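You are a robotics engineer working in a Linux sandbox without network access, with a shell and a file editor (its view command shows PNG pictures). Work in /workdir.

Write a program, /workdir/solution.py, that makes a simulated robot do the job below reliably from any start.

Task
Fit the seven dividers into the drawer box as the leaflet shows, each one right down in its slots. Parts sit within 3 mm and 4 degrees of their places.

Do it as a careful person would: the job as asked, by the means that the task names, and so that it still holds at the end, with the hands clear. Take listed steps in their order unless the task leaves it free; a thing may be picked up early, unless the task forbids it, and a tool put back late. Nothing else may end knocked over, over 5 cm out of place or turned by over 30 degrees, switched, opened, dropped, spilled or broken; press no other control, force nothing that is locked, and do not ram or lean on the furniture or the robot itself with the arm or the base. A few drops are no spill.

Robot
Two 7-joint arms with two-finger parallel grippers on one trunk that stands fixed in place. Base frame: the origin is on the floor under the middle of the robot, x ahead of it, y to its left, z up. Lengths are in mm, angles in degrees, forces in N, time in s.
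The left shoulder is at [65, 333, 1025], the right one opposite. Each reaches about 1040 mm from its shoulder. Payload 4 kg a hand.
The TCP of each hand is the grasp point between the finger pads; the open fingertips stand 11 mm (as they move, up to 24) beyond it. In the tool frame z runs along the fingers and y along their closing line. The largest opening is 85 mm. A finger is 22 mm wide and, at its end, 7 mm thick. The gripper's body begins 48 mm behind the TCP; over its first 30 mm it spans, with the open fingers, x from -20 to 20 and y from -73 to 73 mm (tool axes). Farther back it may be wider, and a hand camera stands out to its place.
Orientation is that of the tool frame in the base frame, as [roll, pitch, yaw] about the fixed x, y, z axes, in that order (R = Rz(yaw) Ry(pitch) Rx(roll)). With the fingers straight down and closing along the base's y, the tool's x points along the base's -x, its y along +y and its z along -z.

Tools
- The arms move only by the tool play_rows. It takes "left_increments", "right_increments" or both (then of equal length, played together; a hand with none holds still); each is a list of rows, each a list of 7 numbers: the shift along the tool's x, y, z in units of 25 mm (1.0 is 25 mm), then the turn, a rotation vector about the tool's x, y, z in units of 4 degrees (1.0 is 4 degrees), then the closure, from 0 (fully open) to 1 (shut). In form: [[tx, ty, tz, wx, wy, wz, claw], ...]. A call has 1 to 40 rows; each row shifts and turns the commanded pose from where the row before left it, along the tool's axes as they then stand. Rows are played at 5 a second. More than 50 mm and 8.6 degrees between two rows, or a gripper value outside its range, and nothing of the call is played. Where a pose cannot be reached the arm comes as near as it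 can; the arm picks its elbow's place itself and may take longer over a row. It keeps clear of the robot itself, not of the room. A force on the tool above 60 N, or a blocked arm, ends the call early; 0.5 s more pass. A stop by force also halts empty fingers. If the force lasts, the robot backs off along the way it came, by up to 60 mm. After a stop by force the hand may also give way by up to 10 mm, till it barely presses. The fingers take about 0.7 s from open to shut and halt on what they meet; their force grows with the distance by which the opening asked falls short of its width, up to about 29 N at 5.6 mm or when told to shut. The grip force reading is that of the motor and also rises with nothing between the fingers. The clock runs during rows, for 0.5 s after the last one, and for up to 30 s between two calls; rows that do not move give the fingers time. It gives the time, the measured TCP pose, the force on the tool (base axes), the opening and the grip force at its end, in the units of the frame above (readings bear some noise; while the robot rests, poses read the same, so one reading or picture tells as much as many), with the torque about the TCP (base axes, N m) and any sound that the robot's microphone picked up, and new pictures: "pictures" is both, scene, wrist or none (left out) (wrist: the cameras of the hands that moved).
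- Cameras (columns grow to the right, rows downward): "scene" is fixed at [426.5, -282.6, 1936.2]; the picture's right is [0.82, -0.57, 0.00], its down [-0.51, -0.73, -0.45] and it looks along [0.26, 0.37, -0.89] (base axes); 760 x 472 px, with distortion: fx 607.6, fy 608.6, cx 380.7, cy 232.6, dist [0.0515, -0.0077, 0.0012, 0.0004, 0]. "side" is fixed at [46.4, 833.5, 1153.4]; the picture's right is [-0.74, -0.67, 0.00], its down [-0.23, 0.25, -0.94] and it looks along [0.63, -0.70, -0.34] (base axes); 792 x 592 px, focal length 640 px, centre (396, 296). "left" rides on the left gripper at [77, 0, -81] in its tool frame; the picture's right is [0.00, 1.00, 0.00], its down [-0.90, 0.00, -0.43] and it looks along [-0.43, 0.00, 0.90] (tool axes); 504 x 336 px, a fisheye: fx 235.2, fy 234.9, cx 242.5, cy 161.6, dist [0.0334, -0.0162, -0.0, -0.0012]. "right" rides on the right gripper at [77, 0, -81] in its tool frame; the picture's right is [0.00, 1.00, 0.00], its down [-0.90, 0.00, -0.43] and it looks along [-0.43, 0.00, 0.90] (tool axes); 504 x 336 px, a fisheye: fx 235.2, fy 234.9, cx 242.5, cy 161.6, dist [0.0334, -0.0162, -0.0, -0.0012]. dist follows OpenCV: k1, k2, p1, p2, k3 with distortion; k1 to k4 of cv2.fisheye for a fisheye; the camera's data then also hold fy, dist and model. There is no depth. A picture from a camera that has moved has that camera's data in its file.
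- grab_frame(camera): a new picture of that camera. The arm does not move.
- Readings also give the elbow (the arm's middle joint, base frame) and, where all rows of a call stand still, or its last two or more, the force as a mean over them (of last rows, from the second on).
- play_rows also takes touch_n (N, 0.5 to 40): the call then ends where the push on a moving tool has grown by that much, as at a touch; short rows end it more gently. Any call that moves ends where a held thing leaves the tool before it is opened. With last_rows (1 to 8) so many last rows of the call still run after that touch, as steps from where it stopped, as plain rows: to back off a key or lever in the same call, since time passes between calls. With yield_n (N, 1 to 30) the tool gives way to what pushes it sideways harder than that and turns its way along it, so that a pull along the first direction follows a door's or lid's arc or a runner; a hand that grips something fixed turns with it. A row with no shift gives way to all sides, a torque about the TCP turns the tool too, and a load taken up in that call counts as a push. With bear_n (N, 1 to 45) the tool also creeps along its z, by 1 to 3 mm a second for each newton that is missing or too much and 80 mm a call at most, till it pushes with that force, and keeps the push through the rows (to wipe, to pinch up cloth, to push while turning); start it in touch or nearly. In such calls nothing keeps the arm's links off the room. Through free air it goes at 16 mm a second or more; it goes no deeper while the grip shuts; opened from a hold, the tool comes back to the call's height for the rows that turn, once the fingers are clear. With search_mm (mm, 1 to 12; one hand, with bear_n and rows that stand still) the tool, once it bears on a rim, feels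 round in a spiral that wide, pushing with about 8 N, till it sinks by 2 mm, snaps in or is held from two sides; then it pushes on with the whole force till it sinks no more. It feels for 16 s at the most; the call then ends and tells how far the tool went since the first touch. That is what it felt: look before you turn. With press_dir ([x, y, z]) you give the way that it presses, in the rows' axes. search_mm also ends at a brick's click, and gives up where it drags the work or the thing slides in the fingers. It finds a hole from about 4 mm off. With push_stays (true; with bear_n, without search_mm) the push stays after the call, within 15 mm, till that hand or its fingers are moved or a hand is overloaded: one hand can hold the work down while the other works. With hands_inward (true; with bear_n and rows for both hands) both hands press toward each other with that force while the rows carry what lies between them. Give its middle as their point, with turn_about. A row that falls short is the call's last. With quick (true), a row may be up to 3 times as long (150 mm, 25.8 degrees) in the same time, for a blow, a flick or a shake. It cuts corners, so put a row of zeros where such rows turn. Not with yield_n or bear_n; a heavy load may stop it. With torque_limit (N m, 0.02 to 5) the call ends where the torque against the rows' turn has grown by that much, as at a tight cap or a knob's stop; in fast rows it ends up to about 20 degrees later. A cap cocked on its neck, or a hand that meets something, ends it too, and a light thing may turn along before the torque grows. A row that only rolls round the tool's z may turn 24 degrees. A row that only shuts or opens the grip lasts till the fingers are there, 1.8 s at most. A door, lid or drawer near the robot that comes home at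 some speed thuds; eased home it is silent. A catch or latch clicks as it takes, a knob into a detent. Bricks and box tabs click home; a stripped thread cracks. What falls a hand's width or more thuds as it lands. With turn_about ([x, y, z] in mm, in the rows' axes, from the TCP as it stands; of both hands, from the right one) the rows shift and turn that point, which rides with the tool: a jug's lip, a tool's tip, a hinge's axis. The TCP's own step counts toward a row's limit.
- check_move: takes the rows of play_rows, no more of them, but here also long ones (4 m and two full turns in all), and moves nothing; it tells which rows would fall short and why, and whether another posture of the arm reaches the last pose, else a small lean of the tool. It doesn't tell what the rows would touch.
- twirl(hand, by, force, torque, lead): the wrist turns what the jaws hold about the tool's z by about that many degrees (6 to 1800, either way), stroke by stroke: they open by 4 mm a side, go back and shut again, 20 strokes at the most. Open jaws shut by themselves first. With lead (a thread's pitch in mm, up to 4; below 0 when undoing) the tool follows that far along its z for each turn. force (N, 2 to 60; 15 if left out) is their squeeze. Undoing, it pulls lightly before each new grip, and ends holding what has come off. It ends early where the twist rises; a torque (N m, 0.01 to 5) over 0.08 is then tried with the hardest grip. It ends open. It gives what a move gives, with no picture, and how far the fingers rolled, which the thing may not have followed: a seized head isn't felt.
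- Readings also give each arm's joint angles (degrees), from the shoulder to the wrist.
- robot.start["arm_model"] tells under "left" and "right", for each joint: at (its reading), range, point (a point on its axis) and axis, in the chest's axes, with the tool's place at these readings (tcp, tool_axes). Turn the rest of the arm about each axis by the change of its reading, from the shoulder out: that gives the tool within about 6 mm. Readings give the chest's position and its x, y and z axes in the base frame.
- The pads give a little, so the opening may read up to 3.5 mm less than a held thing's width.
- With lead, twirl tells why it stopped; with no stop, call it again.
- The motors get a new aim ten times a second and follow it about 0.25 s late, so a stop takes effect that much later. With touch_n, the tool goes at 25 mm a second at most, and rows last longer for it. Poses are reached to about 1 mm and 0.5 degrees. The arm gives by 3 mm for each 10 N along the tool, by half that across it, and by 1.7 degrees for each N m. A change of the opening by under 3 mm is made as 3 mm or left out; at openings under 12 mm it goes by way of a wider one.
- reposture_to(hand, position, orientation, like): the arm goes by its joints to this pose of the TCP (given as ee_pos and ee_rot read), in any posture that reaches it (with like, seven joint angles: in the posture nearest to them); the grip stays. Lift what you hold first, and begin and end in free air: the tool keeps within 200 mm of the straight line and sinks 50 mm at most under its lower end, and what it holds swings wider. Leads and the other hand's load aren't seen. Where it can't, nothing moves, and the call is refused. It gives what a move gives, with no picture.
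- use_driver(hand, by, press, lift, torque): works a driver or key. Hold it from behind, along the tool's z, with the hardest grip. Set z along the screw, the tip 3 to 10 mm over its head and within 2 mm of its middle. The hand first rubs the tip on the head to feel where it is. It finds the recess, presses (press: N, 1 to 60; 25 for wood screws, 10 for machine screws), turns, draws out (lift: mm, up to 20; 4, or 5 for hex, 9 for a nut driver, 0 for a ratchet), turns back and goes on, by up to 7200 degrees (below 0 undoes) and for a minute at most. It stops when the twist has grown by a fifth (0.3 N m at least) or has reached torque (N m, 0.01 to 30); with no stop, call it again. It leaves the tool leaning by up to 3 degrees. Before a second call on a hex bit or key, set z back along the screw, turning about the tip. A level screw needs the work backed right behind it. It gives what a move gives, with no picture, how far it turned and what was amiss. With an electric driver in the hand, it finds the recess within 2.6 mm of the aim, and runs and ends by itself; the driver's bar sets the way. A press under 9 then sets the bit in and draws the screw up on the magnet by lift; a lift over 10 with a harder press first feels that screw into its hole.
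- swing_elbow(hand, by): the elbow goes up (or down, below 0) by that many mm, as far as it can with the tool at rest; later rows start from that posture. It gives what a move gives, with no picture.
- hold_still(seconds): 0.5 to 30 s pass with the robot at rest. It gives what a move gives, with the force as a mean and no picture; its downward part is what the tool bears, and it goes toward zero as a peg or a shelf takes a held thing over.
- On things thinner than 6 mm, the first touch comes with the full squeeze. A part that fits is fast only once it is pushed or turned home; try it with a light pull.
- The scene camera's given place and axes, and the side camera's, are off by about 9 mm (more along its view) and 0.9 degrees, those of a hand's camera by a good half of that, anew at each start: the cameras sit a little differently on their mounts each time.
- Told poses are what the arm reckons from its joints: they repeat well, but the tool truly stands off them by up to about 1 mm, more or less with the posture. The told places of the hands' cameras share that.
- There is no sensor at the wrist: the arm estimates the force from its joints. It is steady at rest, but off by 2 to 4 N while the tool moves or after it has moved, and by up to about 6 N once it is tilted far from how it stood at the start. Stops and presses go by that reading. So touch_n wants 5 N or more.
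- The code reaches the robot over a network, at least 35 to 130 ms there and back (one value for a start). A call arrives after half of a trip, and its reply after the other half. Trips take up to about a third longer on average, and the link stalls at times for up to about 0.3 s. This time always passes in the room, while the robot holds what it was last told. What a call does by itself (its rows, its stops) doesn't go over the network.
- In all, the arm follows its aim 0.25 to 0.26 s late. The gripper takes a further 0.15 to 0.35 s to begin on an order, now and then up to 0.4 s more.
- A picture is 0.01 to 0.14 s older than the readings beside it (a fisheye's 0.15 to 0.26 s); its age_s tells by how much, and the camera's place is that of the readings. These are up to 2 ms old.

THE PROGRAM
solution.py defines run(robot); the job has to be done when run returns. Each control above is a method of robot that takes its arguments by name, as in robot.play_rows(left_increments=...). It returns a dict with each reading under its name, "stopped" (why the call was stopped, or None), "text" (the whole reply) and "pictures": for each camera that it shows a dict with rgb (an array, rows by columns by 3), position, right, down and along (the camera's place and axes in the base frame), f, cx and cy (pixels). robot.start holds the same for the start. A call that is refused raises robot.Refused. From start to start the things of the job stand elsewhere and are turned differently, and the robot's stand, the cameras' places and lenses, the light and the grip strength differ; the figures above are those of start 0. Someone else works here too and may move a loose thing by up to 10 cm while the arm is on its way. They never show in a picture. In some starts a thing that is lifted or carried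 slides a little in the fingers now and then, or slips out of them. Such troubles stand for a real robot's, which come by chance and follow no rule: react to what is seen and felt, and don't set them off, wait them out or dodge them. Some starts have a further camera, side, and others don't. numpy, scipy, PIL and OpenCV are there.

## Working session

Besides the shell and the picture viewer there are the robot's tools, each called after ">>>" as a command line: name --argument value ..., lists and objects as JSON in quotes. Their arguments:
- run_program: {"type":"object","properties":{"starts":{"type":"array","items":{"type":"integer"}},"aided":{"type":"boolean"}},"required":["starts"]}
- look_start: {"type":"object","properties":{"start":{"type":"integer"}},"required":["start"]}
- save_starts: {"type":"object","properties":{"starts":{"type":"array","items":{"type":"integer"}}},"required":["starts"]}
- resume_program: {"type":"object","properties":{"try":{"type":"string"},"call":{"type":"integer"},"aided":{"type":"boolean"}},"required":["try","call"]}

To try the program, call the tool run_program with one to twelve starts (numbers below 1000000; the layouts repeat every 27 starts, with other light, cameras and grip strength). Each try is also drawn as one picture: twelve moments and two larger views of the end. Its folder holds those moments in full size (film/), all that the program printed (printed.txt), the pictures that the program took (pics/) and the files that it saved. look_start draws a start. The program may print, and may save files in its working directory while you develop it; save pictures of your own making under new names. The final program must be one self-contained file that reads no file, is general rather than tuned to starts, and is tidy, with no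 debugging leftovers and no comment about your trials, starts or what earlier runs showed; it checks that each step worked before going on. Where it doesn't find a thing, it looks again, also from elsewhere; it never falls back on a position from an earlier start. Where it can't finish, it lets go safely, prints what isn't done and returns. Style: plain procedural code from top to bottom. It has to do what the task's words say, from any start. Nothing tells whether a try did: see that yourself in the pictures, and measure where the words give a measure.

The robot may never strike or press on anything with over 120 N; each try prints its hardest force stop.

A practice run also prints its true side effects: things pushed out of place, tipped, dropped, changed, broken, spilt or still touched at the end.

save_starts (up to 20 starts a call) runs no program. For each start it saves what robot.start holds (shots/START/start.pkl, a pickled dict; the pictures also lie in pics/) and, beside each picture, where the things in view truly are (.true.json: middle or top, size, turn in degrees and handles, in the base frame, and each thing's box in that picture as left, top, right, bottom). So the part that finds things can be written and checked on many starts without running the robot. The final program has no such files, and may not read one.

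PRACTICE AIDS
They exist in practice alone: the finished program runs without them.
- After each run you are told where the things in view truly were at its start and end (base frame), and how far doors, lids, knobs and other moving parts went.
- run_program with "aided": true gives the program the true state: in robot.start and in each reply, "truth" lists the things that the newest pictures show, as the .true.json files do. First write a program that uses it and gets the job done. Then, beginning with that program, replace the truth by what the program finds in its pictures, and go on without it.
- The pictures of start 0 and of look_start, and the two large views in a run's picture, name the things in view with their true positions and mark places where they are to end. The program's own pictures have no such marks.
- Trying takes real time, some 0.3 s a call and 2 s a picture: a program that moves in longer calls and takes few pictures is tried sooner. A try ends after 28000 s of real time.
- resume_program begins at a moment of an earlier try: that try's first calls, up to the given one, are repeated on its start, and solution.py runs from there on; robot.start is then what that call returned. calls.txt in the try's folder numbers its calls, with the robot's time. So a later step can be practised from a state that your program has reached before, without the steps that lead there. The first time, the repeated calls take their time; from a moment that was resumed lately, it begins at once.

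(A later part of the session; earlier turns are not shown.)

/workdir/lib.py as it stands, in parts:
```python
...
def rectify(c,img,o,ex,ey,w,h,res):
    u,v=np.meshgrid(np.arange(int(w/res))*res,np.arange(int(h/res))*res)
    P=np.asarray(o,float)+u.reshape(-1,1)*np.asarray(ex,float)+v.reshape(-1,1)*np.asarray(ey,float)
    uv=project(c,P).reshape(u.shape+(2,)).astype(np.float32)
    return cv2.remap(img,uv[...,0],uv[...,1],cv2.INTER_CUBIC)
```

View /workdir/v/a.png

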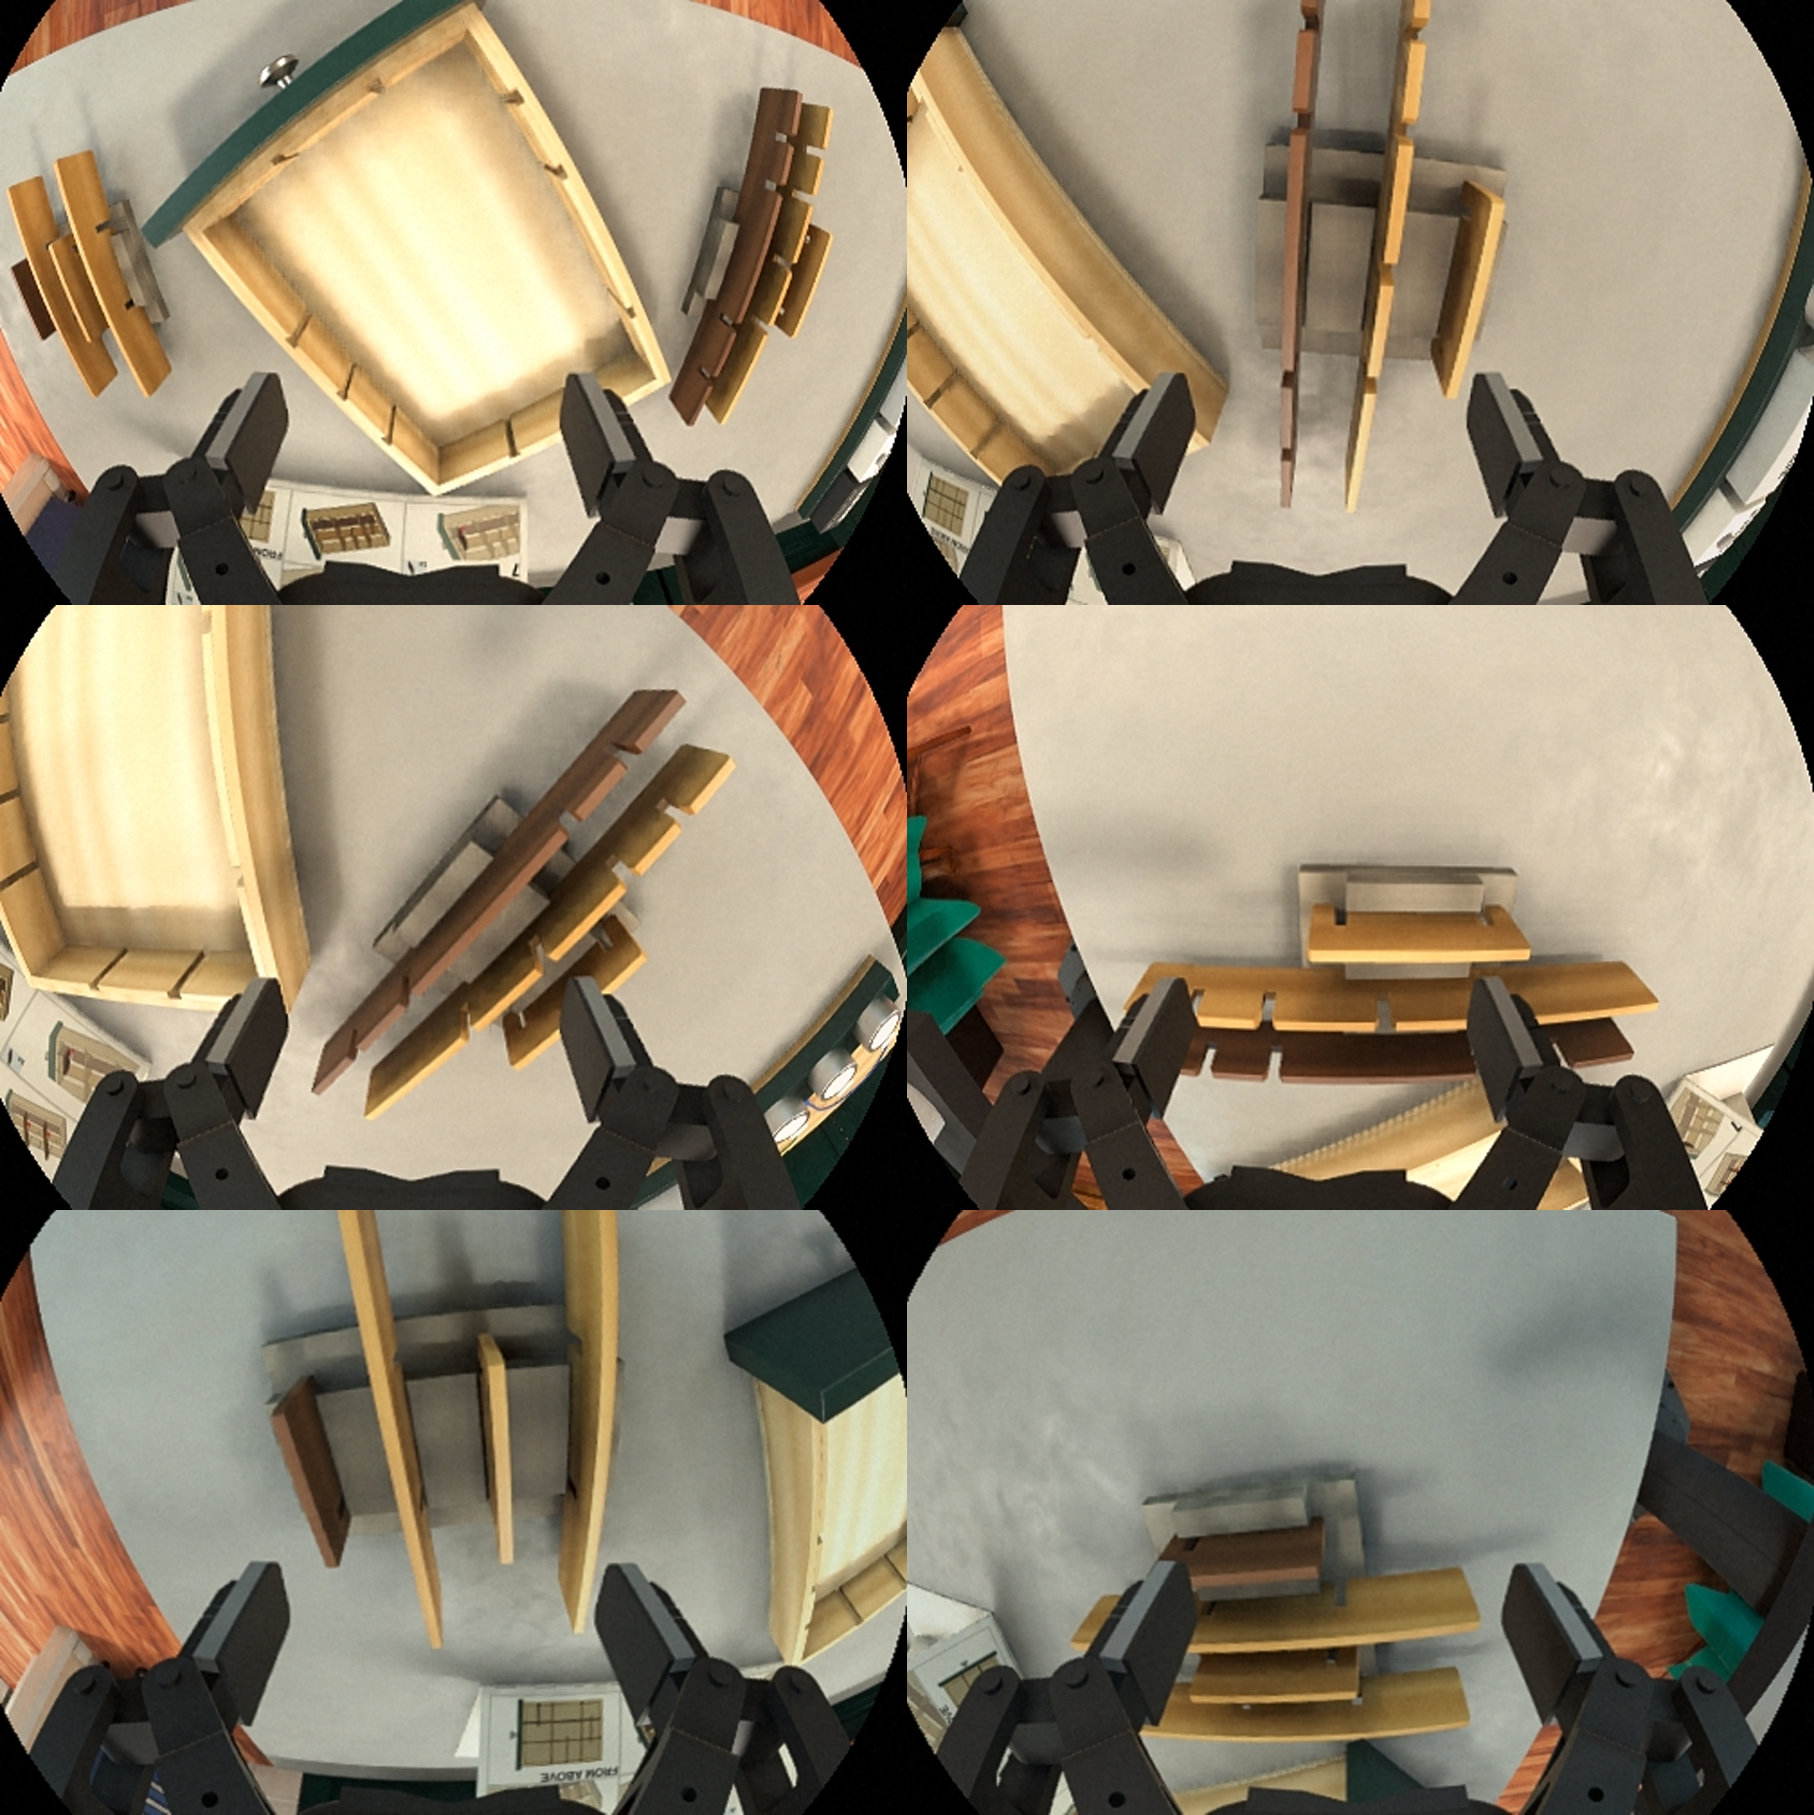

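```bash
cd /workdir; cat > exp_head.py <<'E'
import numpy as np
from scipy.spatial.transform import Rotation as Rot
np.set_printoptions(precision=2,suppress=True,linewidth=200)
def rpy(a): return Rot.from_euler('xyz',a,degrees=True).as_matrix()
def Rx(a): return Rot.from_euler('x',a,degrees=True).as_matrix()
def Ry(a): return Rot.from_euler('y',a,degrees=True).as_matrix()
def Rz(a): return Rot.from_euler('z',a,degrees=True).as_matrix()
D=rpy([180,0,180])
S=[None]; RB=[None]; CL={'left':0.0,'right':0.0}
def pose(h): return np.array(S[0][h+'_ee_pos']),rpy(S[0][h+'_ee_rot'])
def go(h,p,R,claw=None,pic=None,step=30,still=2,**kw):
    if claw is not None: CL[h]=claw
    claw=CL[h]
    p0,R0=pose(h)
    p=np.array(p,float)
    rv=Rot.from_matrix(R0.T@R).as_rotvec(degrees=True)
    n=int(max(np.linalg.norm(p-p0)/step,np.linalg.norm(rv)/6))+1
    rows=[]
    for i in range(n):
        Ri=R0@Rot.from_rotvec(rv*i/n,degrees=True).as_matrix()
        rows.append([*(Ri.T@(p-p0)/n/25),*(rv/n/4),claw])
    rows+=[[0]*6+[claw]]*still
    kw[h+'_increments']=[[float(x) for x in r] for r in rows]
    if pic: kw['pictures']=pic
    S[0]=RB[0].play_rows(**kw)
    p1,R1=pose(h)
    print(h[0],p.round(),'err',p1-p,Rot.from_matrix(R1@R.T).as_rotvec(degrees=True),'q',np.round(S[0][h+'_joint angles']),'F',S[0][h+'_contact_force'],'w',S[0][h+'_gripper_width'],S[0]['stopped'] or '')
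def grip(h,c):
    CL[h]=c
    S[0]=RB[0].play_rows(**{h+'_increments':[[0]*6+[c]]*3})
    print('grip',c,S[0][h+'_gripper_width'],S[0][h+'_gripper_force'],S[0][h+'_contact_force'])
def rep(h,p,R,like=None):
    kw={'like':like} if like else {}
    S[0]=RB[0].reposture_to(hand=h,position=[float(x) for x in p],orientation=[float(x) for x in Rot.from_matrix(R).as_euler('xyz',degrees=True)],**kw)
    print('rep',S[0][h+'_ee_pos'],S[0][h+'_ee_rot'],S[0][h+'_joint angles'],S[0]['t'])
E
cat exp_head.py > solution.py; cat >> solution.py <<'E'
def run(robot):
    S[0]=robot.start; RB[0]=robot
    T={}
    for t in robot.start['truth']: T.setdefault(t['name'],[]).append(t)
    h='left'
    F=Rz(180)@D
    go(h,[550,300,1000],Rz(-90)@D)
    go(h,[650,250,900],F)
    for i in range(4): go(h,[650,250,900],F,pic='wrist' if i==3 else None)
    S[0]=robot.play_rows(left_increments=[[0]*7]*3); print(S[0]['left_ee_pos'],S[0]['left_ee_rot'])
    for i in range(6):
        S[0]=robot.play_rows(left_increments=[[0,0.2/25,0,0,0,0.1/4,0]]+[[0]*7]*2); print(S[0]['left_ee_pos'],S[0]['left_ee_rot'])
    # box views
    go(h,[700,250,870],Ry(-10)@F,pic='wrist')
    go(h,[700,150,850],Ry(-15)@F,pic='wrist')
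    go(h,[700,350,850],Ry(-15)@F,pic='wrist')
    go(h,[600,300,850],Ry(-15)@F,pic='wrist')
    go(h,[800,300,850],Ry(-25)@F,pic='wrist')
    # leaflet bottom row
    go(h,[850,300,900],Ry(-50)@F)
    go(h,[985,290,790],Ry(-55)@F,pic='wrist')
    go(h,[975,160,790],Ry(-55)@F,pic='wrist')
    go(h,[965,50,790],Rz(-15)@Ry(-55)@F,pic='wrist')
    go(h,[850,200,920],Ry(-50)@F)
    go(h,[650,300,950],F)
    # show the dividers to the right hand's camera
    Rr=Rz(90)@Ry(-115)@F
    Rr=Rz(90)@Ry(-65)@D
    go('right',[550,-300,1000],Rz(-90)@D)
    Rr=Rz(90)@Ry(-90)@F
    go('right',[600,-100,960],Rr)
    go('right',[600,0,960],Rr)
    for name,k,tilt in (('dark long divider',0,10),('light long divider',0,10),('bridge divider',0,12),('cross divider',0,25),('light short divider',0,25),('cross divider',1,28),('dark short divider',0,30)):
        t=T[name][k]; c=np.array(t['centre']); R=Rz(t['yaw'])@Ry(-tilt)@F
        g=c+[0,0,14]
        if name=='cross divider' and k==0: go('right',[500,-200,1000],Rr)
        go(h,g+[0,0,80],R,claw=0.65)
        go(h,g+[0,0,40],R,pic='wrist')
        go(h,g,R,step=10); go(h,g,R)
        grip(h,1.0)
        go(h,g+[0,0,80],R,step=15,pic='wrist')
        Rs=Ry(-tilt)@F
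        short=t['size'][0]<150
        go(h,[600,150,985],Rs)
        go('right',[600,80 if short else 40,960],Rr,pic='wrist')
        if c[1]<100: go('right',[500,-200,1000],Rr)
        go(h,g+[0,0,80],R); go(h,g+[0,0,30],R); go(h,g+[0,0,30],R)
        go(h,g,R,step=5,touch_n=10)
        grip(h,0.65)
        go(h,g+[0,0,80],R)
    go(h,[600,200,950],F)
    t=T['drawer box'][0]; Rb=Rz(t['yaw']); c=np.array(t['centre'])
    g=c+Rb@[0,-116,10]; R=Rz(t['yaw'])@D
    if R[0,0]<0: R=R@Rz(180)
    go(h,g+[0,0,80],R,claw=0.5); go(h,g,R,step=10,touch_n=10); grip(h,1)
    for i in range(4): go(h,g+[-20*(i+1),0,0],R,step=5,touch_n=30)
    print(S[0]['text'])
    grip(h,0.5)
    go(h,pose(h)[0]+[0,0,100],R,pic='both')
E
```

```text
(no output)
```

>>> run_program --starts '[0]' --aided true

```text
start 0: the program ran to its end; ended at 273 s after 140 calls; force stops 0; side effects: none; picture: runs/004_start0/film.png
truly, at the start (base frame, mm): drawer box middle [741.0, 253.0, 760.0], turned -147.0 degrees; dark long divider middle [730.0, 510.0, 755.0], turned -6.0 degrees; light long divider middle [734.0, 552.0, 755.0], turned -6.0 degrees; cross divider middle [735.0, -33.0, 755.0], turned 8.0 degrees; cross divider middle [747.0, -116.0, 755.0], turned 8.0 degrees; bridge divider middle [738.0, 594.0, 755.0], turned -6.0 degrees; dark short divider middle [753.0, -157.0, 755.0], turned 8.0 degrees; light short divider middle [741.0, -74.0, 755.0], turned 8.0 degrees
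truly, at the end (base frame, mm): drawer box middle [662.0, 254.0, 760.0], turned -146.0 degrees; dark long divider middle [730.0, 509.0, 755.0], turned -6.0 degrees; light long divider middle [733.0, 551.0, 755.0], turned -6.0 degrees; cross divider middle [736.0, -29.0, 755.0], turned 8.0 degrees; cross divider middle [746.0, -112.0, 755.0], turned 8.0 degrees; bridge divider middle [738.0, 594.0, 755.0], turned -6.0 degrees; dark short divider middle [753.0, -154.0, 755.0], turned 8.0 degrees; light short divider middle [742.0, -70.0, 755.0], turned 8.0 degrees; narrow divider holder middle [735.0, 551.0, 733.0], turned -96.0 degrees
l [ 753. -157.  799.] err [-3.3  5.2 17.8] [-0.19 -0.53 -0.15] q [ 43.  85. -22.   2.  46.  74. -54.] F [-1.1, -2.3, 0.2] w 5.9 
l [ 753. -157.  799.] err [-3.7  3.   8.3] [-0.27 -0.54 -0.3 ] q [ 43.  86. -22.   1.  46.  74. -54.] F [0.5, -2.8, -0.2] w 5.9 
l [ 753. -157.  769.] err [-2.9  2.5  6.9] [-0.49 -0.27 -0.2 ] q [ 43.  88.  -5.   1.  29.  72. -55.] F [0.2, -1.2, 5.2] w 5.9 
grip 0.65 30.1 0.1 [-0.9, -2.9, 1.0]
l [ 753. -157.  849.] err [ -3.    3.5 -41.7] [-0.54 -0.48 -0.15] q [ 43.  85.   0.   2.  24.  74. -54.] F [0.0, -1.9, -0.2] w 30.1 
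l [600. 200. 950.] err [2.1 0.7 0.2] [ 0.  -0.  -0.1] q [  5.  39. -16.  70.  11.  73. -21.] F [0.6, -3.1, 0.2] w 30.1 
l [678. 350. 850.] err [ 0.38  0.01 -0.3 ] [-0.02  0.22 -0.2 ] q [ -5.  52.  -6.  61.   5.  67. -34.] F [-0.2, -3.4, 0.3] w 42.8 
l [678. 350. 770.] err [ 0.58 -0.29  0.3 ] [-0.02  0.22 -0.3 ] q [ -4.  58.  -6.  65.   6.  58. -34.] F [0.9, -1.6, 0.8] w 42.8 
grip 1 12.1 29.1 [-0.9, -0.2, 1.7]
l [658. 350. 770.] err [ 2.58 -0.89  0.1 ] [ 0.05 -0.8   0.6 ] q [ -5.  55.  -5.  72.   5.  53. -35.] F [6.5, -1.3, -0.5] w 12.1 
l [638. 350. 770.] err [0.48 0.11 0.  ] [0.22 0.03 0.2 ] q [ -5.  53.  -5.  76.   6.  51. -35.] F [4.8, -2.0, -0.8] w 12.4 
l [618. 350. 770.] err [-0.82  1.01  0.1 ] [-0.08 -0.05 -0.1 ] q [ -5.  51.  -5.  82.   6.  48. -35.] F [4.4, -2.6, -0.7] w 12.4 
l [598. 350. 770.] err [-0.02  0.31 -0.1 ] [-0.28  0.06 -0.1 ] q [ -6.  49.  -7.  86.   7.  45. -36.] F [4.0, -1.8, -0.3] w 12.4 
t: 269.1
left_ee_pos: [597.8, 350.6, 769.9]
left_ee_rot: [179.8, 0.2, 32.9]
left_contact_force: [4.0, -1.8, -0.3]
left_mean force: [4.55, -1.49, -0.51]
left_wrist_torque: [0.3, 0.02, 0.71]
left_gripper_width: 12.4
left_gripper_force: 28.9
left_joint angles: [-6.3, 49.1, -6.6, 86.1, 6.7, 45.2, -35.7]
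left_elbow: [374.9, 370.2, 1300.9]
right_ee_pos: [511.5, -368.9, 1002.4]
right_ee_rot: [175.8, -7.4, 120.1]
right_contact_force: [0.1, -1.3, 0.8]
right_mean force: [0.22, -1.29, 0.71]
right_wrist_torque: [-0.01, -0.13, -0.07]
right_gripper_width: 85.2
right_gripper_force: 0.1
right_joint angles: [31.5, 63.8, 111.7, 88.2, -66.4, 118.0, -175.0]
right_elbow: [391.1, -142.8, 1205.2]
left joints allow a turn about the tool's z of: [250.0, -190.0]
chest position: [0.2, -0.0, 1024.7]
chest axes: [[1.0, 0.0, -0.0001], [0.0, 1.0, 0.0], [0.0001, 0.0, 1.0]]
grip 0.5 43.1 0.1 [0.6, -2.0, 0.2]
l [596. 351. 870.] err [ 0.   0.  -0.3] [-0.28  0.06 -0.1 ] q [ -7.  40.  -7.  82.   5.  58. -34.] F [0.3, -1.5, -0.2] w 43.1
```

```bash
cd /workdir; head -60 runs/004_start0/printed.txt | cut -c1-170; ls runs/004_start0/pics/*.png | xargs -n1 basename | tr '\n' ' '
```

```text
l [ 550.  300. 1000.] err [ 0.7 -0.6  0.7] [ 0.1 -0.4 -0.1] q [ 32.  31.  47.  81. -23.  77. -74.] F [-0.3, -1.2, 0.9] w 85.2 
l [650. 250. 900.] err [-0.4  0.8 -1.1] [-0.1  0.3  0.1] q [ 17.  46.  21.  65. -16.  71.   2.] F [-1.5, -0.3, -1.3] w 85.2 
l [650. 250. 900.] err [-0.1 -0.6  0. ] [-0.1  0.2  0.2] q [ 17.  46.  21.  65. -16.  71.   2.] F [0.1, -0.9, -1.2] w 85.2 
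l [650. 250. 900.] err [0.3 0.2 0.1] [0.3 0.  0.2] q [ 18.  46.  21.  65. -16.  71.   2.] F [-0.1, -1.3, -0.4] w 85.2 
l [650. 250. 900.] err [-0.3  0.3  0.3] [-0.3  0.  -0.2] q [ 17.  46.  20.  66. -16.  71.   3.] F [1.7, -1.2, -0.2] w 85.2 
l [650. 250. 900.] err [-0.3  0.2  0.2] [ 0.1 -0.3 -0.2] q [ 18.  46.  21.  66. -16.  70.   3.] F [0.3, -1.4, -0.9] w 85.2 
[649.7, 250.2, 900.1] [-179.9, -0.3, -0.2]
[649.7, 250.2, 900.1] [-179.9, -0.3, -0.2]
[649.7, 250.2, 900.1] [-179.9, -0.3, -0.2]
[650.5, 249.7, 899.9] [-179.9, -0.3, -0.2]
[649.9, 248.7, 900.1] [-179.9, -0.3, -0.2]
[650.0, 248.8, 900.2] [-179.9, -0.3, -0.7]
[650.0, 248.8, 900.1] [-179.9, -0.3, -0.7]
l [700. 250. 870.] err [-0.1  0.1  0. ] [ 0.   0.2 -0.3] q [ 18.  48.  22.  69. -18.  56.   5.] F [0.1, -2.9, 0.0] w 85.2 
l [700. 150. 850.] err [ 0.4  0.3 -0.5] [0.1  0.1  0.33] q [ 29.  50.  23.  72. -18.  48.  -6.] F [0.6, -1.5, 1.4] w 85.2 
l [700. 350. 850.] err [-0.3 -0.3  0.4] [-0.19 -0.3  -0.25] q [  8.  46.  18.  79. -21.  43.  18.] F [-0.6, -1.5, 0.3] w 85.2 
l [600. 300. 850.] err [ 0.3 -0.6 -0.3] [-0.   0.1  0.3] q [ 16.  35.  19. 101. -20.  32.  13.] F [1.1, -2.3, -0.3] w 85.2 
l [800. 300. 850.] err [ 0.1 -0.8 -0.2] [ 0.27  0.2  -0.07] q [ 11.  53.  18.  66. -21.  38.  10.] F [0.3, 0.0, -1.8] w 85.2 
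l [850. 300. 900.] err [ 0.6  0.9 -0.2] [-0.  -0.1  0. ] q [  5.  48.   3.  82. -24.  -1.  20.] F [-1.9, -2.8, 0.9] w 85.2 
l [985. 290. 790.] err [ 0.  -0.7  0.1] [-0.23 -0.1  -0.03] q [  6.  75.   8.  48. -25.   3.  16.] F [-1.2, -1.5, 2.9] w 85.2 
l [975. 160. 790.] err [ 0.1 -0.2 -0.1] [-0.23 -0.   -0.03] q [ 24.  78.  31.  44. -33.   9.  -2.] F [-0.8, -0.1, 1.4] w 85.2 
l [965.  50. 790.] err [ 0.7  0.7 -0.2] [ 0.52  0.17 -0.05] q [ 22.  79.  14.  38. -27.  10.  13.] F [1.3, 0.0, 1.4] w 85.2 
l [850. 200. 920.] err [-1.5  0.2 -1.3] [-0.25 -0.4  -0.01] q [ 24.  49.  21.  79. -28.   5.   9.] F [-0.3, -1.1, 1.7] w 85.2 
l [650. 300. 950.] err [ 0.  -0.9  1.4] [0.1 0.2 0.2] q [ 17.  45.  32.  61. -22.  80.  10.] F [0.3, -0.4, -0.5] w 85.2 
r [ 550. -300. 1000.] err [-28.3 -91.1  11.3] [ 0.03 -0.1  29.4 ] q [  32.   68.  118.   86.  -67.  118. -176.] F [0.7, -1.2, 0.7] w 85.2 
r [ 600. -100.  960.] err [ -79.3 -289.6   50.8] [-87.49 -23.44  22.61] q [  32.   67.  118.   86.  -67.  118. -175.] F [0.8, -0.9, 0.7] w 85.2 
r [600.   0. 960.] err [ -79.8 -388.7   50. ] [-86.76 -23.41  22.55] q [  32.   67.  117.   86.  -67.  118. -175.] F [0.4, -2.0, 0.9] w 85.2 
l [730. 510. 849.] err [-0.4  0.  -0.6] [ 0.02  0.2  -0.1 ] q [ -7.  57.  25.  55. -28.  64.  37.] F [0.7, 0.4, -1.1] w 30.4 
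l [730. 510. 809.] err [ 0.2 -0.3  0.2] [ 0.02  0.2  -0.1 ] q [ -7.  60.  24.  57. -29.  60.  38.] F [-0.3, -1.2, 0.2] w 30.4 
l [730. 510. 769.] err [1.1 0.6 2.5] [-0.22 -0.18 -0.14] q [ -8.  62.  23.  58. -30.  55.  39.] F [0.0, -2.4, 3.9] w 30.4 
l [730. 510. 769.] err [1.2 0.2 2.4] [ 0.15 -0.42  0.24] q [ -7.  62.  23.  59. -30.  55.  39.] F [2.6, -1.4, 5.7] w 30.4 
grip 1.0 5.9 27.6 [1.8, -2.9, 6.8]
l [730. 510. 849.] err [ 0.3  0.3 -5.5] [0.16 0.59 0.32] q [ -7.  58.  26.  54. -28.  64.  36.] F [0.8, -1.6, -1.8] w 5.9 
l [600. 150. 985.] err [-2.4  0.1 -0.1] [-0.  -0.2 -0.4] q [ 40.  33.  34.  78. -18.  64.  -5.] F [1.6, -0.8, 0.2] w 5.9 
r [600.  40. 960.] err [ -80.  -426.6   50. ] [-86.76 -23.41  22.55] q [  32.   67.  117.   86.  -67.  118. -175.] F [0.3, -1.2, 0.6] w 85.2 
l [730. 510. 849.] err [-1.   0.5 -0.8] [-0.01 -0.1   0.  ] q [ -7.  57.  25.  55. -28.  64.  37.] F [0.6, -1.9, -0.2] w 5.9 
l [730. 510. 799.] err [-0.5 -0.4  0. ] [-0.09  0.11 -0.02] q [ -7.  60.  24.  57. -29.  58.  38.] F [0.3, -1.6, -0.2] w 5.9 
l [730. 510. 799.] err [0.3 0.4 0. ] [-0.09  0.11 -0.02] q [ -7.  60.  24.  57. -29.  59.  38.] F [0.8, -1.6, -0.2] w 5.9 
l [730. 510. 769.] err [ 0.6 -0.2  3. ] [-0.01 -0.1   0.  ] q [ -8.  62.  23.  58. -30.  55.  39.] F [-1.4, -1.6, 3.1] w 5.9 
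grip 0.65 30.4 1.1 [-1.2, 0.4, 5.5]
l [730. 510. 849.] err [ 0.4 -0.9 -1.4] [-0.01 -0.1   0.  ] q [ -7.  57.  26.  55. -29.  64.  37.] F [-0.1, -2.3, 0.5] w 30.1 
l [734. 552. 849.] err [-0.1  0.2  0.4] [0.13 0.29 0.02] q [-12.  60.  25.  48. -28.  68.  38.] F [1.6, -0.2, -1.1] w 30.1 
l [734. 552. 809.] err [-0.5 -0.3 -0.7] [0.02 0.2  0.  ] q [-12.  62.  24.  51. -29.  63.  40.] F [0.4, -1.3, 0.0] w 30.1 
l [734. 552. 769.] err [ 0.2 -0.1  2.4] [-0.13 -0.29  0.08] q [-12.  64.  23.  53. -30.  58.  41.] F [-1.5, -2.8, 6.4] w 30.1 
l [734. 552. 769.] err [0.6 0.6 2.4] [0.11 0.09 0.12] q [-12.  65.  23.  52. -29.  59.  40.] F [-1.2, -1.5, 9.5] w 30.4 
grip 1.0 5.9 28.1 [0.1, -2.7, 5.7]
l [734. 552. 849.] err [-0.8 -0.4 -5.4] [-0.04  0.61 -0.02] q [-11.  60.  25.  48. -29.  68.  38.] F [-0.2, -0.8, -2.0] w 5.9 
l [600. 150. 985.] err [-2.2  0.4 -0.8] [ 0.1  -0.3  -0.28] q [ 40.  33.  34.  78. -17.  64.  -6.] F [-1.3, -1.0, -0.2] w 5.9 
r [600.  40. 960.] err [ -80.4 -425.6   48.8] [-85.96 -23.76  22.88] q [  32.   67.  117.   86.  -67.  118. -175.] F [1.0, -0.9, 1.1] w 85.2 
l [734. 552. 849.] err [-1.1  0.4 -0.9] [-0.  -0.   0.3] q [-12.  59.  25.  49. -28.  67.  38.] F [-0.1, -1.3, -2.2] w 5.9 
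l [734. 552. 799.] err [ 0.2 -0.2 -0.1] [0. 0. 0.] q [-12.  63.  23.  52. -29.  62.  40.] F [0.8, -2.8, -0.1] w 5.9 
l [734. 552. 799.] err [ 0.3 -0.2  0.1] [0. 0. 0.] q [-12.  63.  23.  52. -29.  62.  40.] F [0.8, -2.8, -0.1] w 5.9 
l [734. 552. 769.] err [ 0.7 -0.1  3.3] [-0.01 -0.1   0.  ] q [-11.  65.  24.  52. -31.  59.  41.] F [-1.3, -3.1, 5.5] w 5.9 
grip 0.65 30.1 0.2 [0.1, -2.6, 1.3]
l [734. 552. 849.] err [-0.9  0.5 -2.8] [-0.01 -0.1   0.  ] q [-12.  60.  24.  49. -28.  67.  39.] F [-0.7, -0.6, 0.2] w 30.1 
l [738. 594. 849.] err [-0.1 -0.2  0. ] [-0.27  0.23 -0.06] q [-16.  62.  23.  44. -29.  68.  41.] F [1.8, -2.3, 0.0] w 30.1 
l [738. 594. 809.] err [ 0.5 -0.2 -0.2] [ 0.1  -0.01 -0.08] q [-16.  64.  22.  47. -29.  63.  42.] F [-1.8, -1.4, 2.0] w 30.1 
l [738. 594. 769.] err [0.4 0.7 2.7] [ 0.09 -0.11 -0.08] q [-16.  66.  23.  49. -32.  59.  44.] F [-1.2, -3.0, 4.8] w 30.1 
l [738. 594. 769.] err [0.4 0.7 2.6] [ 0.18 -0.12 -0.06] q [-16.  66.  23.  49. -32.  59.  44.] F [-2.3, -2.8, 8.0] w 30.1 
grip 1.0 5.9 28.4 [-1.1, -2.7, 5.6]
000_left.png 000_right.png 000_scene.png 000_side.png 007_left.png 017_left.png 018_left.png 019_left.png 021_left.png 022_left.png 025_left.png 026_left.png 027_left.png 037_left.png 042_left.png 045_right.png 055_left.png 060_left.png 063_right.png 073_left.png 078_left.png 081_right.png 092_left.png 097_left.png 100_right.png 111_left.png 115_left.png 118_right.png 128_left.png 132_left.png 135_right.png 145_left.png 150_left.png 152_right.png 172_left.png 172_scene.png 
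```

```bash
cd /workdir; cat > mont.py <<'E'
import cv2,sys,numpy as np
def mont(files,out,cols=2,s=1.5):
    ims=[cv2.imread(f) if isinstance(f,str) else f for f in files]
    ims=[cv2.resize(i,None,fx=s,fy=s,interpolation=cv2.INTER_CUBIC) for i in ims]
    H=max(i.shape[0] for i in ims); W=max(i.shape[1] for i in ims)
    ims=[cv2.copyMakeBorder(i,0,H-i.shape[0],0,W-i.shape[1],cv2.BORDER_CONSTANT) for i in ims]
    while len(ims)%cols: ims.append(ims[0]*0)
    cv2.imwrite(out,np.vstack([np.hstack(ims[i:i+cols]) for i in range(0,len(ims),cols)]))
if __name__=='__main__':
    d=sys.argv[1]
    mont([f'{d}/pics/{x}.png' for x in sys.argv[4:]],'v/a.png',int(sys.argv[2]),float(sys.argv[3]))
E
python3 mont.py runs/004_start0 2 1.8 025_left 026_left 027_left 042_left
```

```text
(no output)
```

View /workdir/v/a.png

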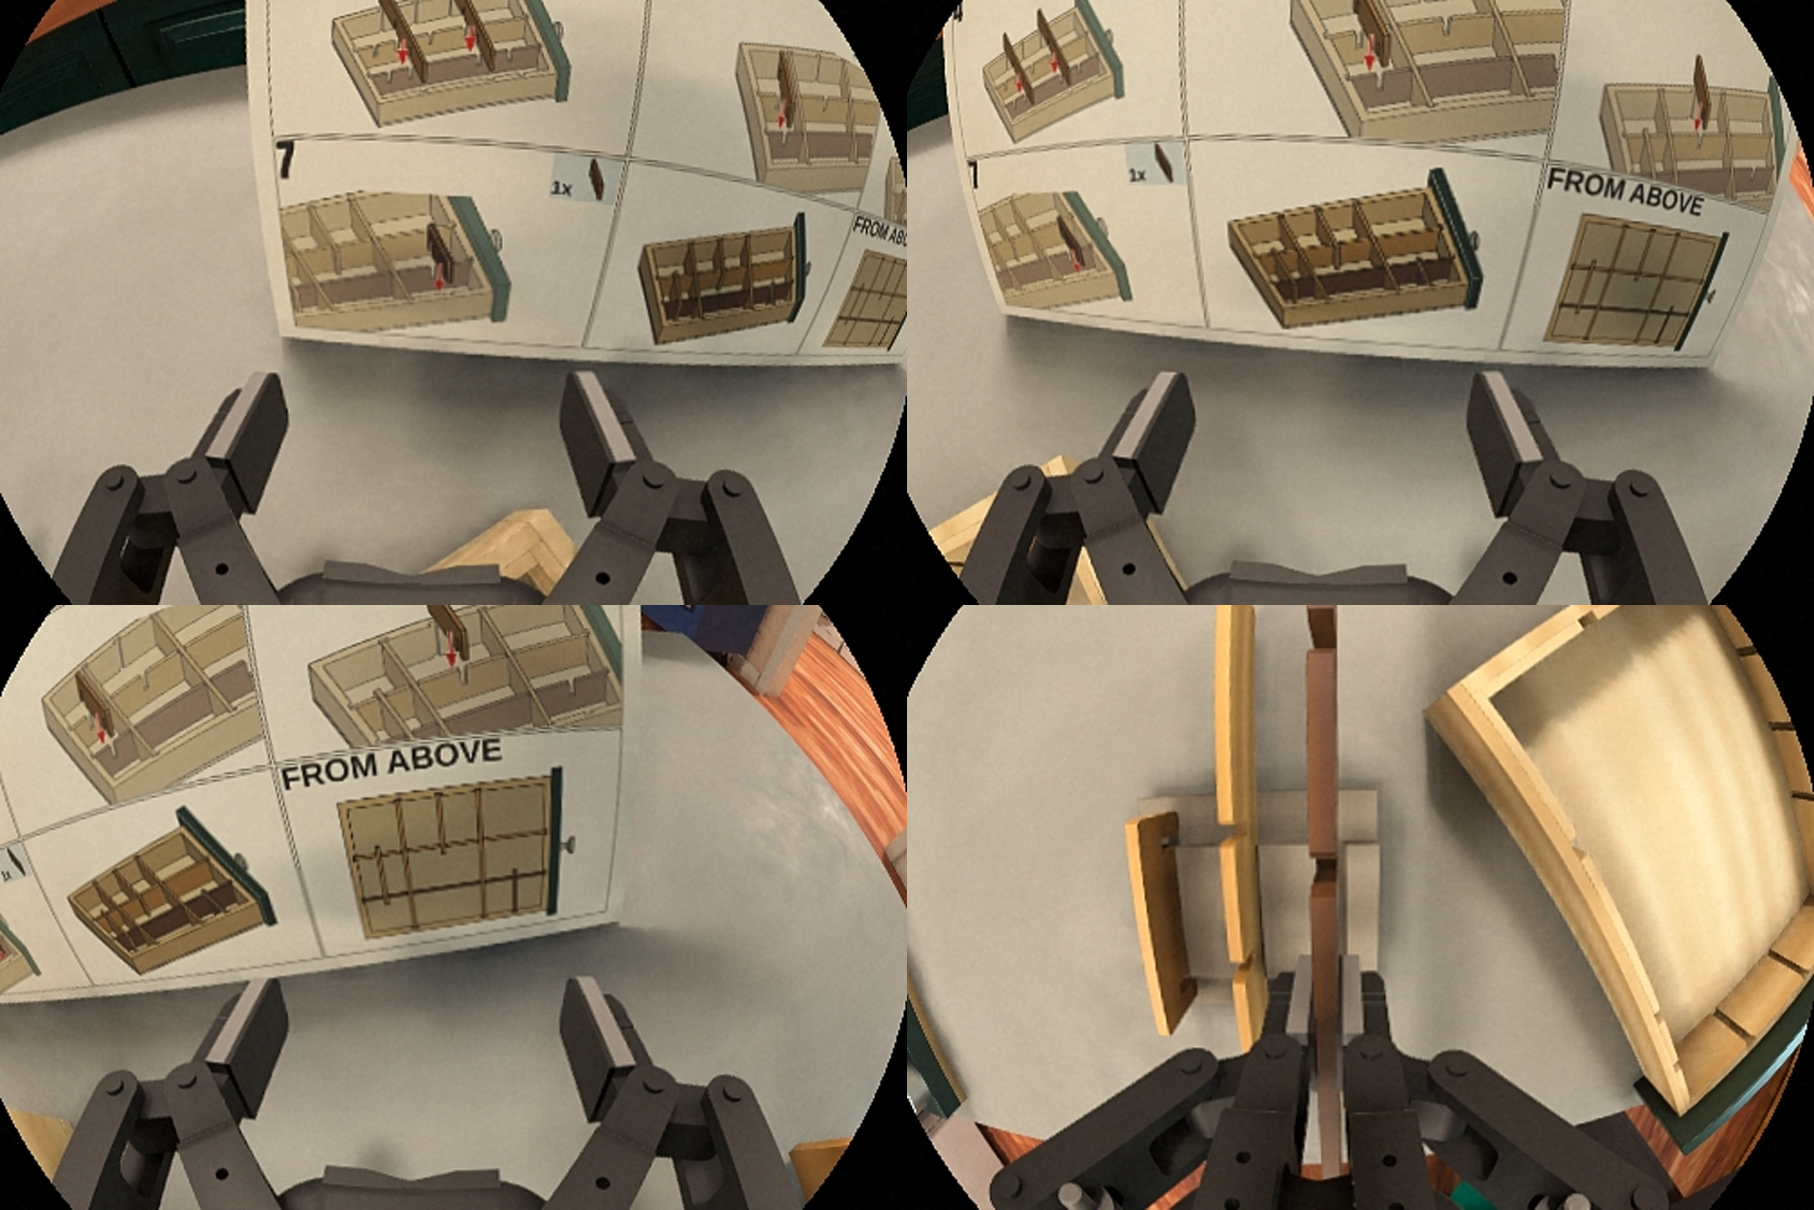

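```bash
cd /workdir; cat exp_head.py > solution.py; cat >> solution.py <<'E'
def run(robot):
    S[0]=robot.start; RB[0]=robot
    T={}
    for t in robot.start['truth']: T.setdefault(t['name'],[]).append(t)
    h='left'
    F=Rz(180)@D
    go(h,[550,300,1000],Rz(-90)@D)
    go(h,[650,250,950],F)
    Rr=Rz(90)@Ry(-100)@F
    go('right',[550,-400,1000],Rz(90)@D)
    go('right',[550,-300,1000],F)
    rep('right',[560,-150,960],Rr)
    for name,k,tilt in (('dark long divider',0,10),('light long divider',0,10),('bridge divider',0,12),('cross divider',0,28),('light short divider',0,30),('cross divider',1,35),('dark short divider',0,42)):
        t=T[name][k]; c=np.array(t['centre']); R=Rz(t['yaw'])@Ry(-tilt)@F
        g=c+[0,0,24]
        go(h,g+[0,0,80],R,claw=0.65)
        go(h,g+[0,0,30],R,pic='wrist')
        go(h,g,R,step=10); go(h,g,R)
        grip(h,1.0)
        go(h,g+[0,0,80],R,step=15,pic='wrist')
        Rs=Ry(-tilt)@F
        short=t['size'][0]<150
        go(h,[600,150,1020],Rs)
        go('right',[600,105 if short else 40,935],Rr,pic='wrist')
        if not short:
            for x in (520,680): go('right',[x,105,935],Rr,pic='wrist')
        go('right',[520,-150,960],Rr)
        go(h,g+[0,0,80],R); go(h,g+[0,0,30],R); go(h,g+[0,0,30],R)
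        go(h,g,R,step=5,touch_n=10)
        grip(h,0.65)
        go(h,g+[0,0,80],R)
E
cat >> lib.py <<'E'
import json
def load(path):
    c=json.load(open(path+'.json'))
    c={k:(np.array(v,float) if isinstance(v,list) else v) for k,v in c.items()}
    c['rgb']=cv2.imread(path+'.png')[...,::-1].copy()
    return c
def Rz(a): return Rot.from_euler('z',a,degrees=True).as_matrix()
def grid(im,x0,y0,res,step=20,sy=1):
    im=im.copy(); h,w=im.shape[:2]
    for x in np.arange(np.ceil(x0/step)*step,x0+w*res,step):
        u=int(round((x-x0)/res)); cv2.line(im,(u,0),(u,12),(255,0,0),1); cv2.putText(im,'%d'%x,(u+2,22),0,0.4,(255,0,0),1)
    for y in np.arange(np.ceil(sy*y0/step)*step,sy*y0+h*res,step):
        v=int(round((y-sy*y0)/res)); cv2.line(im,(0,v),(12,v),(255,0,0),1); cv2.putText(im,'%d'%(sy*y),(14,v+4),0,0.4,(255,0,0),1)
    return im
E
python3 -c "
from lib import *
from mont import mont
R=Rz(-147); o=np.array([741,253,0])-21*R[:,0]
out=[]
for f in ['runs/004_start0/pics/017_left','runs/003_start0/pics/002_left']:
    c=load(f); im=rectify(c,c['rgb'][...,::-1],o+R@[-180,150,780],R[:,0],-R[:,1],400,300,0.42)
    out.append(grid(im,-180,150,0.42,sy=-1))
mont(out,'v/a.png',2,1)
"
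```

```text
(no output)
```

>>> run_program --starts '[0]' --aided true

```text
start 0: the program crashed; ended at 16 s after 5 calls; force stops 0; side effects: none; picture: runs/005_start0/film.png
truly, at the start (base frame, mm): drawer box middle [741.0, 253.0, 760.0], turned -147.0 degrees; dark long divider middle [730.0, 510.0, 755.0], turned -6.0 degrees; light long divider middle [734.0, 552.0, 755.0], turned -6.0 degrees; cross divider middle [735.0, -33.0, 755.0], turned 8.0 degrees; cross divider middle [747.0, -116.0, 755.0], turned 8.0 degrees; bridge divider middle [738.0, 594.0, 755.0], turned -6.0 degrees; dark short divider middle [753.0, -157.0, 755.0], turned 8.0 degrees; light short divider middle [741.0, -74.0, 755.0], turned 8.0 degrees
truly, at the end (base frame, mm): drawer box middle [741.0, 253.0, 760.0], turned -147.0 degrees; dark long divider middle [730.0, 510.0, 755.0], turned -6.0 degrees; light long divider middle [734.0, 552.0, 755.0], turned -6.0 degrees; cross divider middle [735.0, -33.0, 755.0], turned 8.0 degrees; cross divider middle [747.0, -116.0, 755.0], turned 8.0 degrees; bridge divider middle [738.0, 594.0, 755.0], turned -6.0 degrees; dark short divider middle [753.0, -157.0, 755.0], turned 8.0 degrees; light short divider middle [741.0, -74.0, 755.0], turned 8.0 degrees; narrow divider holder middle [734.0, 552.0, 733.0], turned -96.0 degrees; wide divider holder middle [744.0, -95.0, 733.0], turned -82.0 degrees
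l [ 550.  300. 1000.] err [ 0.7 -0.6  0.7] [ 0.1 -0.4 -0.1] q [ 32.  31.  47.  81. -23.  77. -74.] F [-0.3, -1.2, 0.9] w 85.2 
l [650. 250. 950.] err [-0.3  0.5 -1.3] [-0.3  0.2  0.2] q [ 17.  44.  22.  60. -16.  78.   2.] F [-1.0, -0.7, -1.7] w 85.2 
r [ 550. -400. 1000.] err [-0.1  0.4 -0.2] [-0.  -0.2  0. ] q [  0.  27.  14.  80.  -6.  74. -76.] F [-0.4, -2.0, -0.5] w 85.2 
r [ 550. -300. 1000.] err [ 0.2  0.  -0.3] [-0.1  0.4 -0.1] q [-1. 28. -7. 79.  4. 74. -6.] F [-0.3, -0.5, 0.5] w 85.2 
Traceback (most recent call last):
  File "solution.py", line 47, in run
    rep('right',[560,-150,960],Rr)
    ~~~^^^^^^^^^^^^^^^^^^^^^^^^^^^
  File "solution.py", line 34, in rep
    S[0]=RB[0].reposture_to(hand=h,position=[float(x) for x in p],orientation=[float(x) for x in Rot.from_matrix(R).as_euler('xyz',degrees=True)],**kw)
         ~~~~~~~~~~~~~~~~~~^^^^^^^^^^^^^^^^^^^^^^^^^^^^^^^^^^^^^^^^^^^^^^^^^^^^^^^^^^^^^^^^^^^^^^^^^^^^^^^^^^^^^^^^^^^^^^^^^^^^^^^^^^^^^^^^^^^^^^^^^^^^
Refused: it found no way there; nothing moved
```

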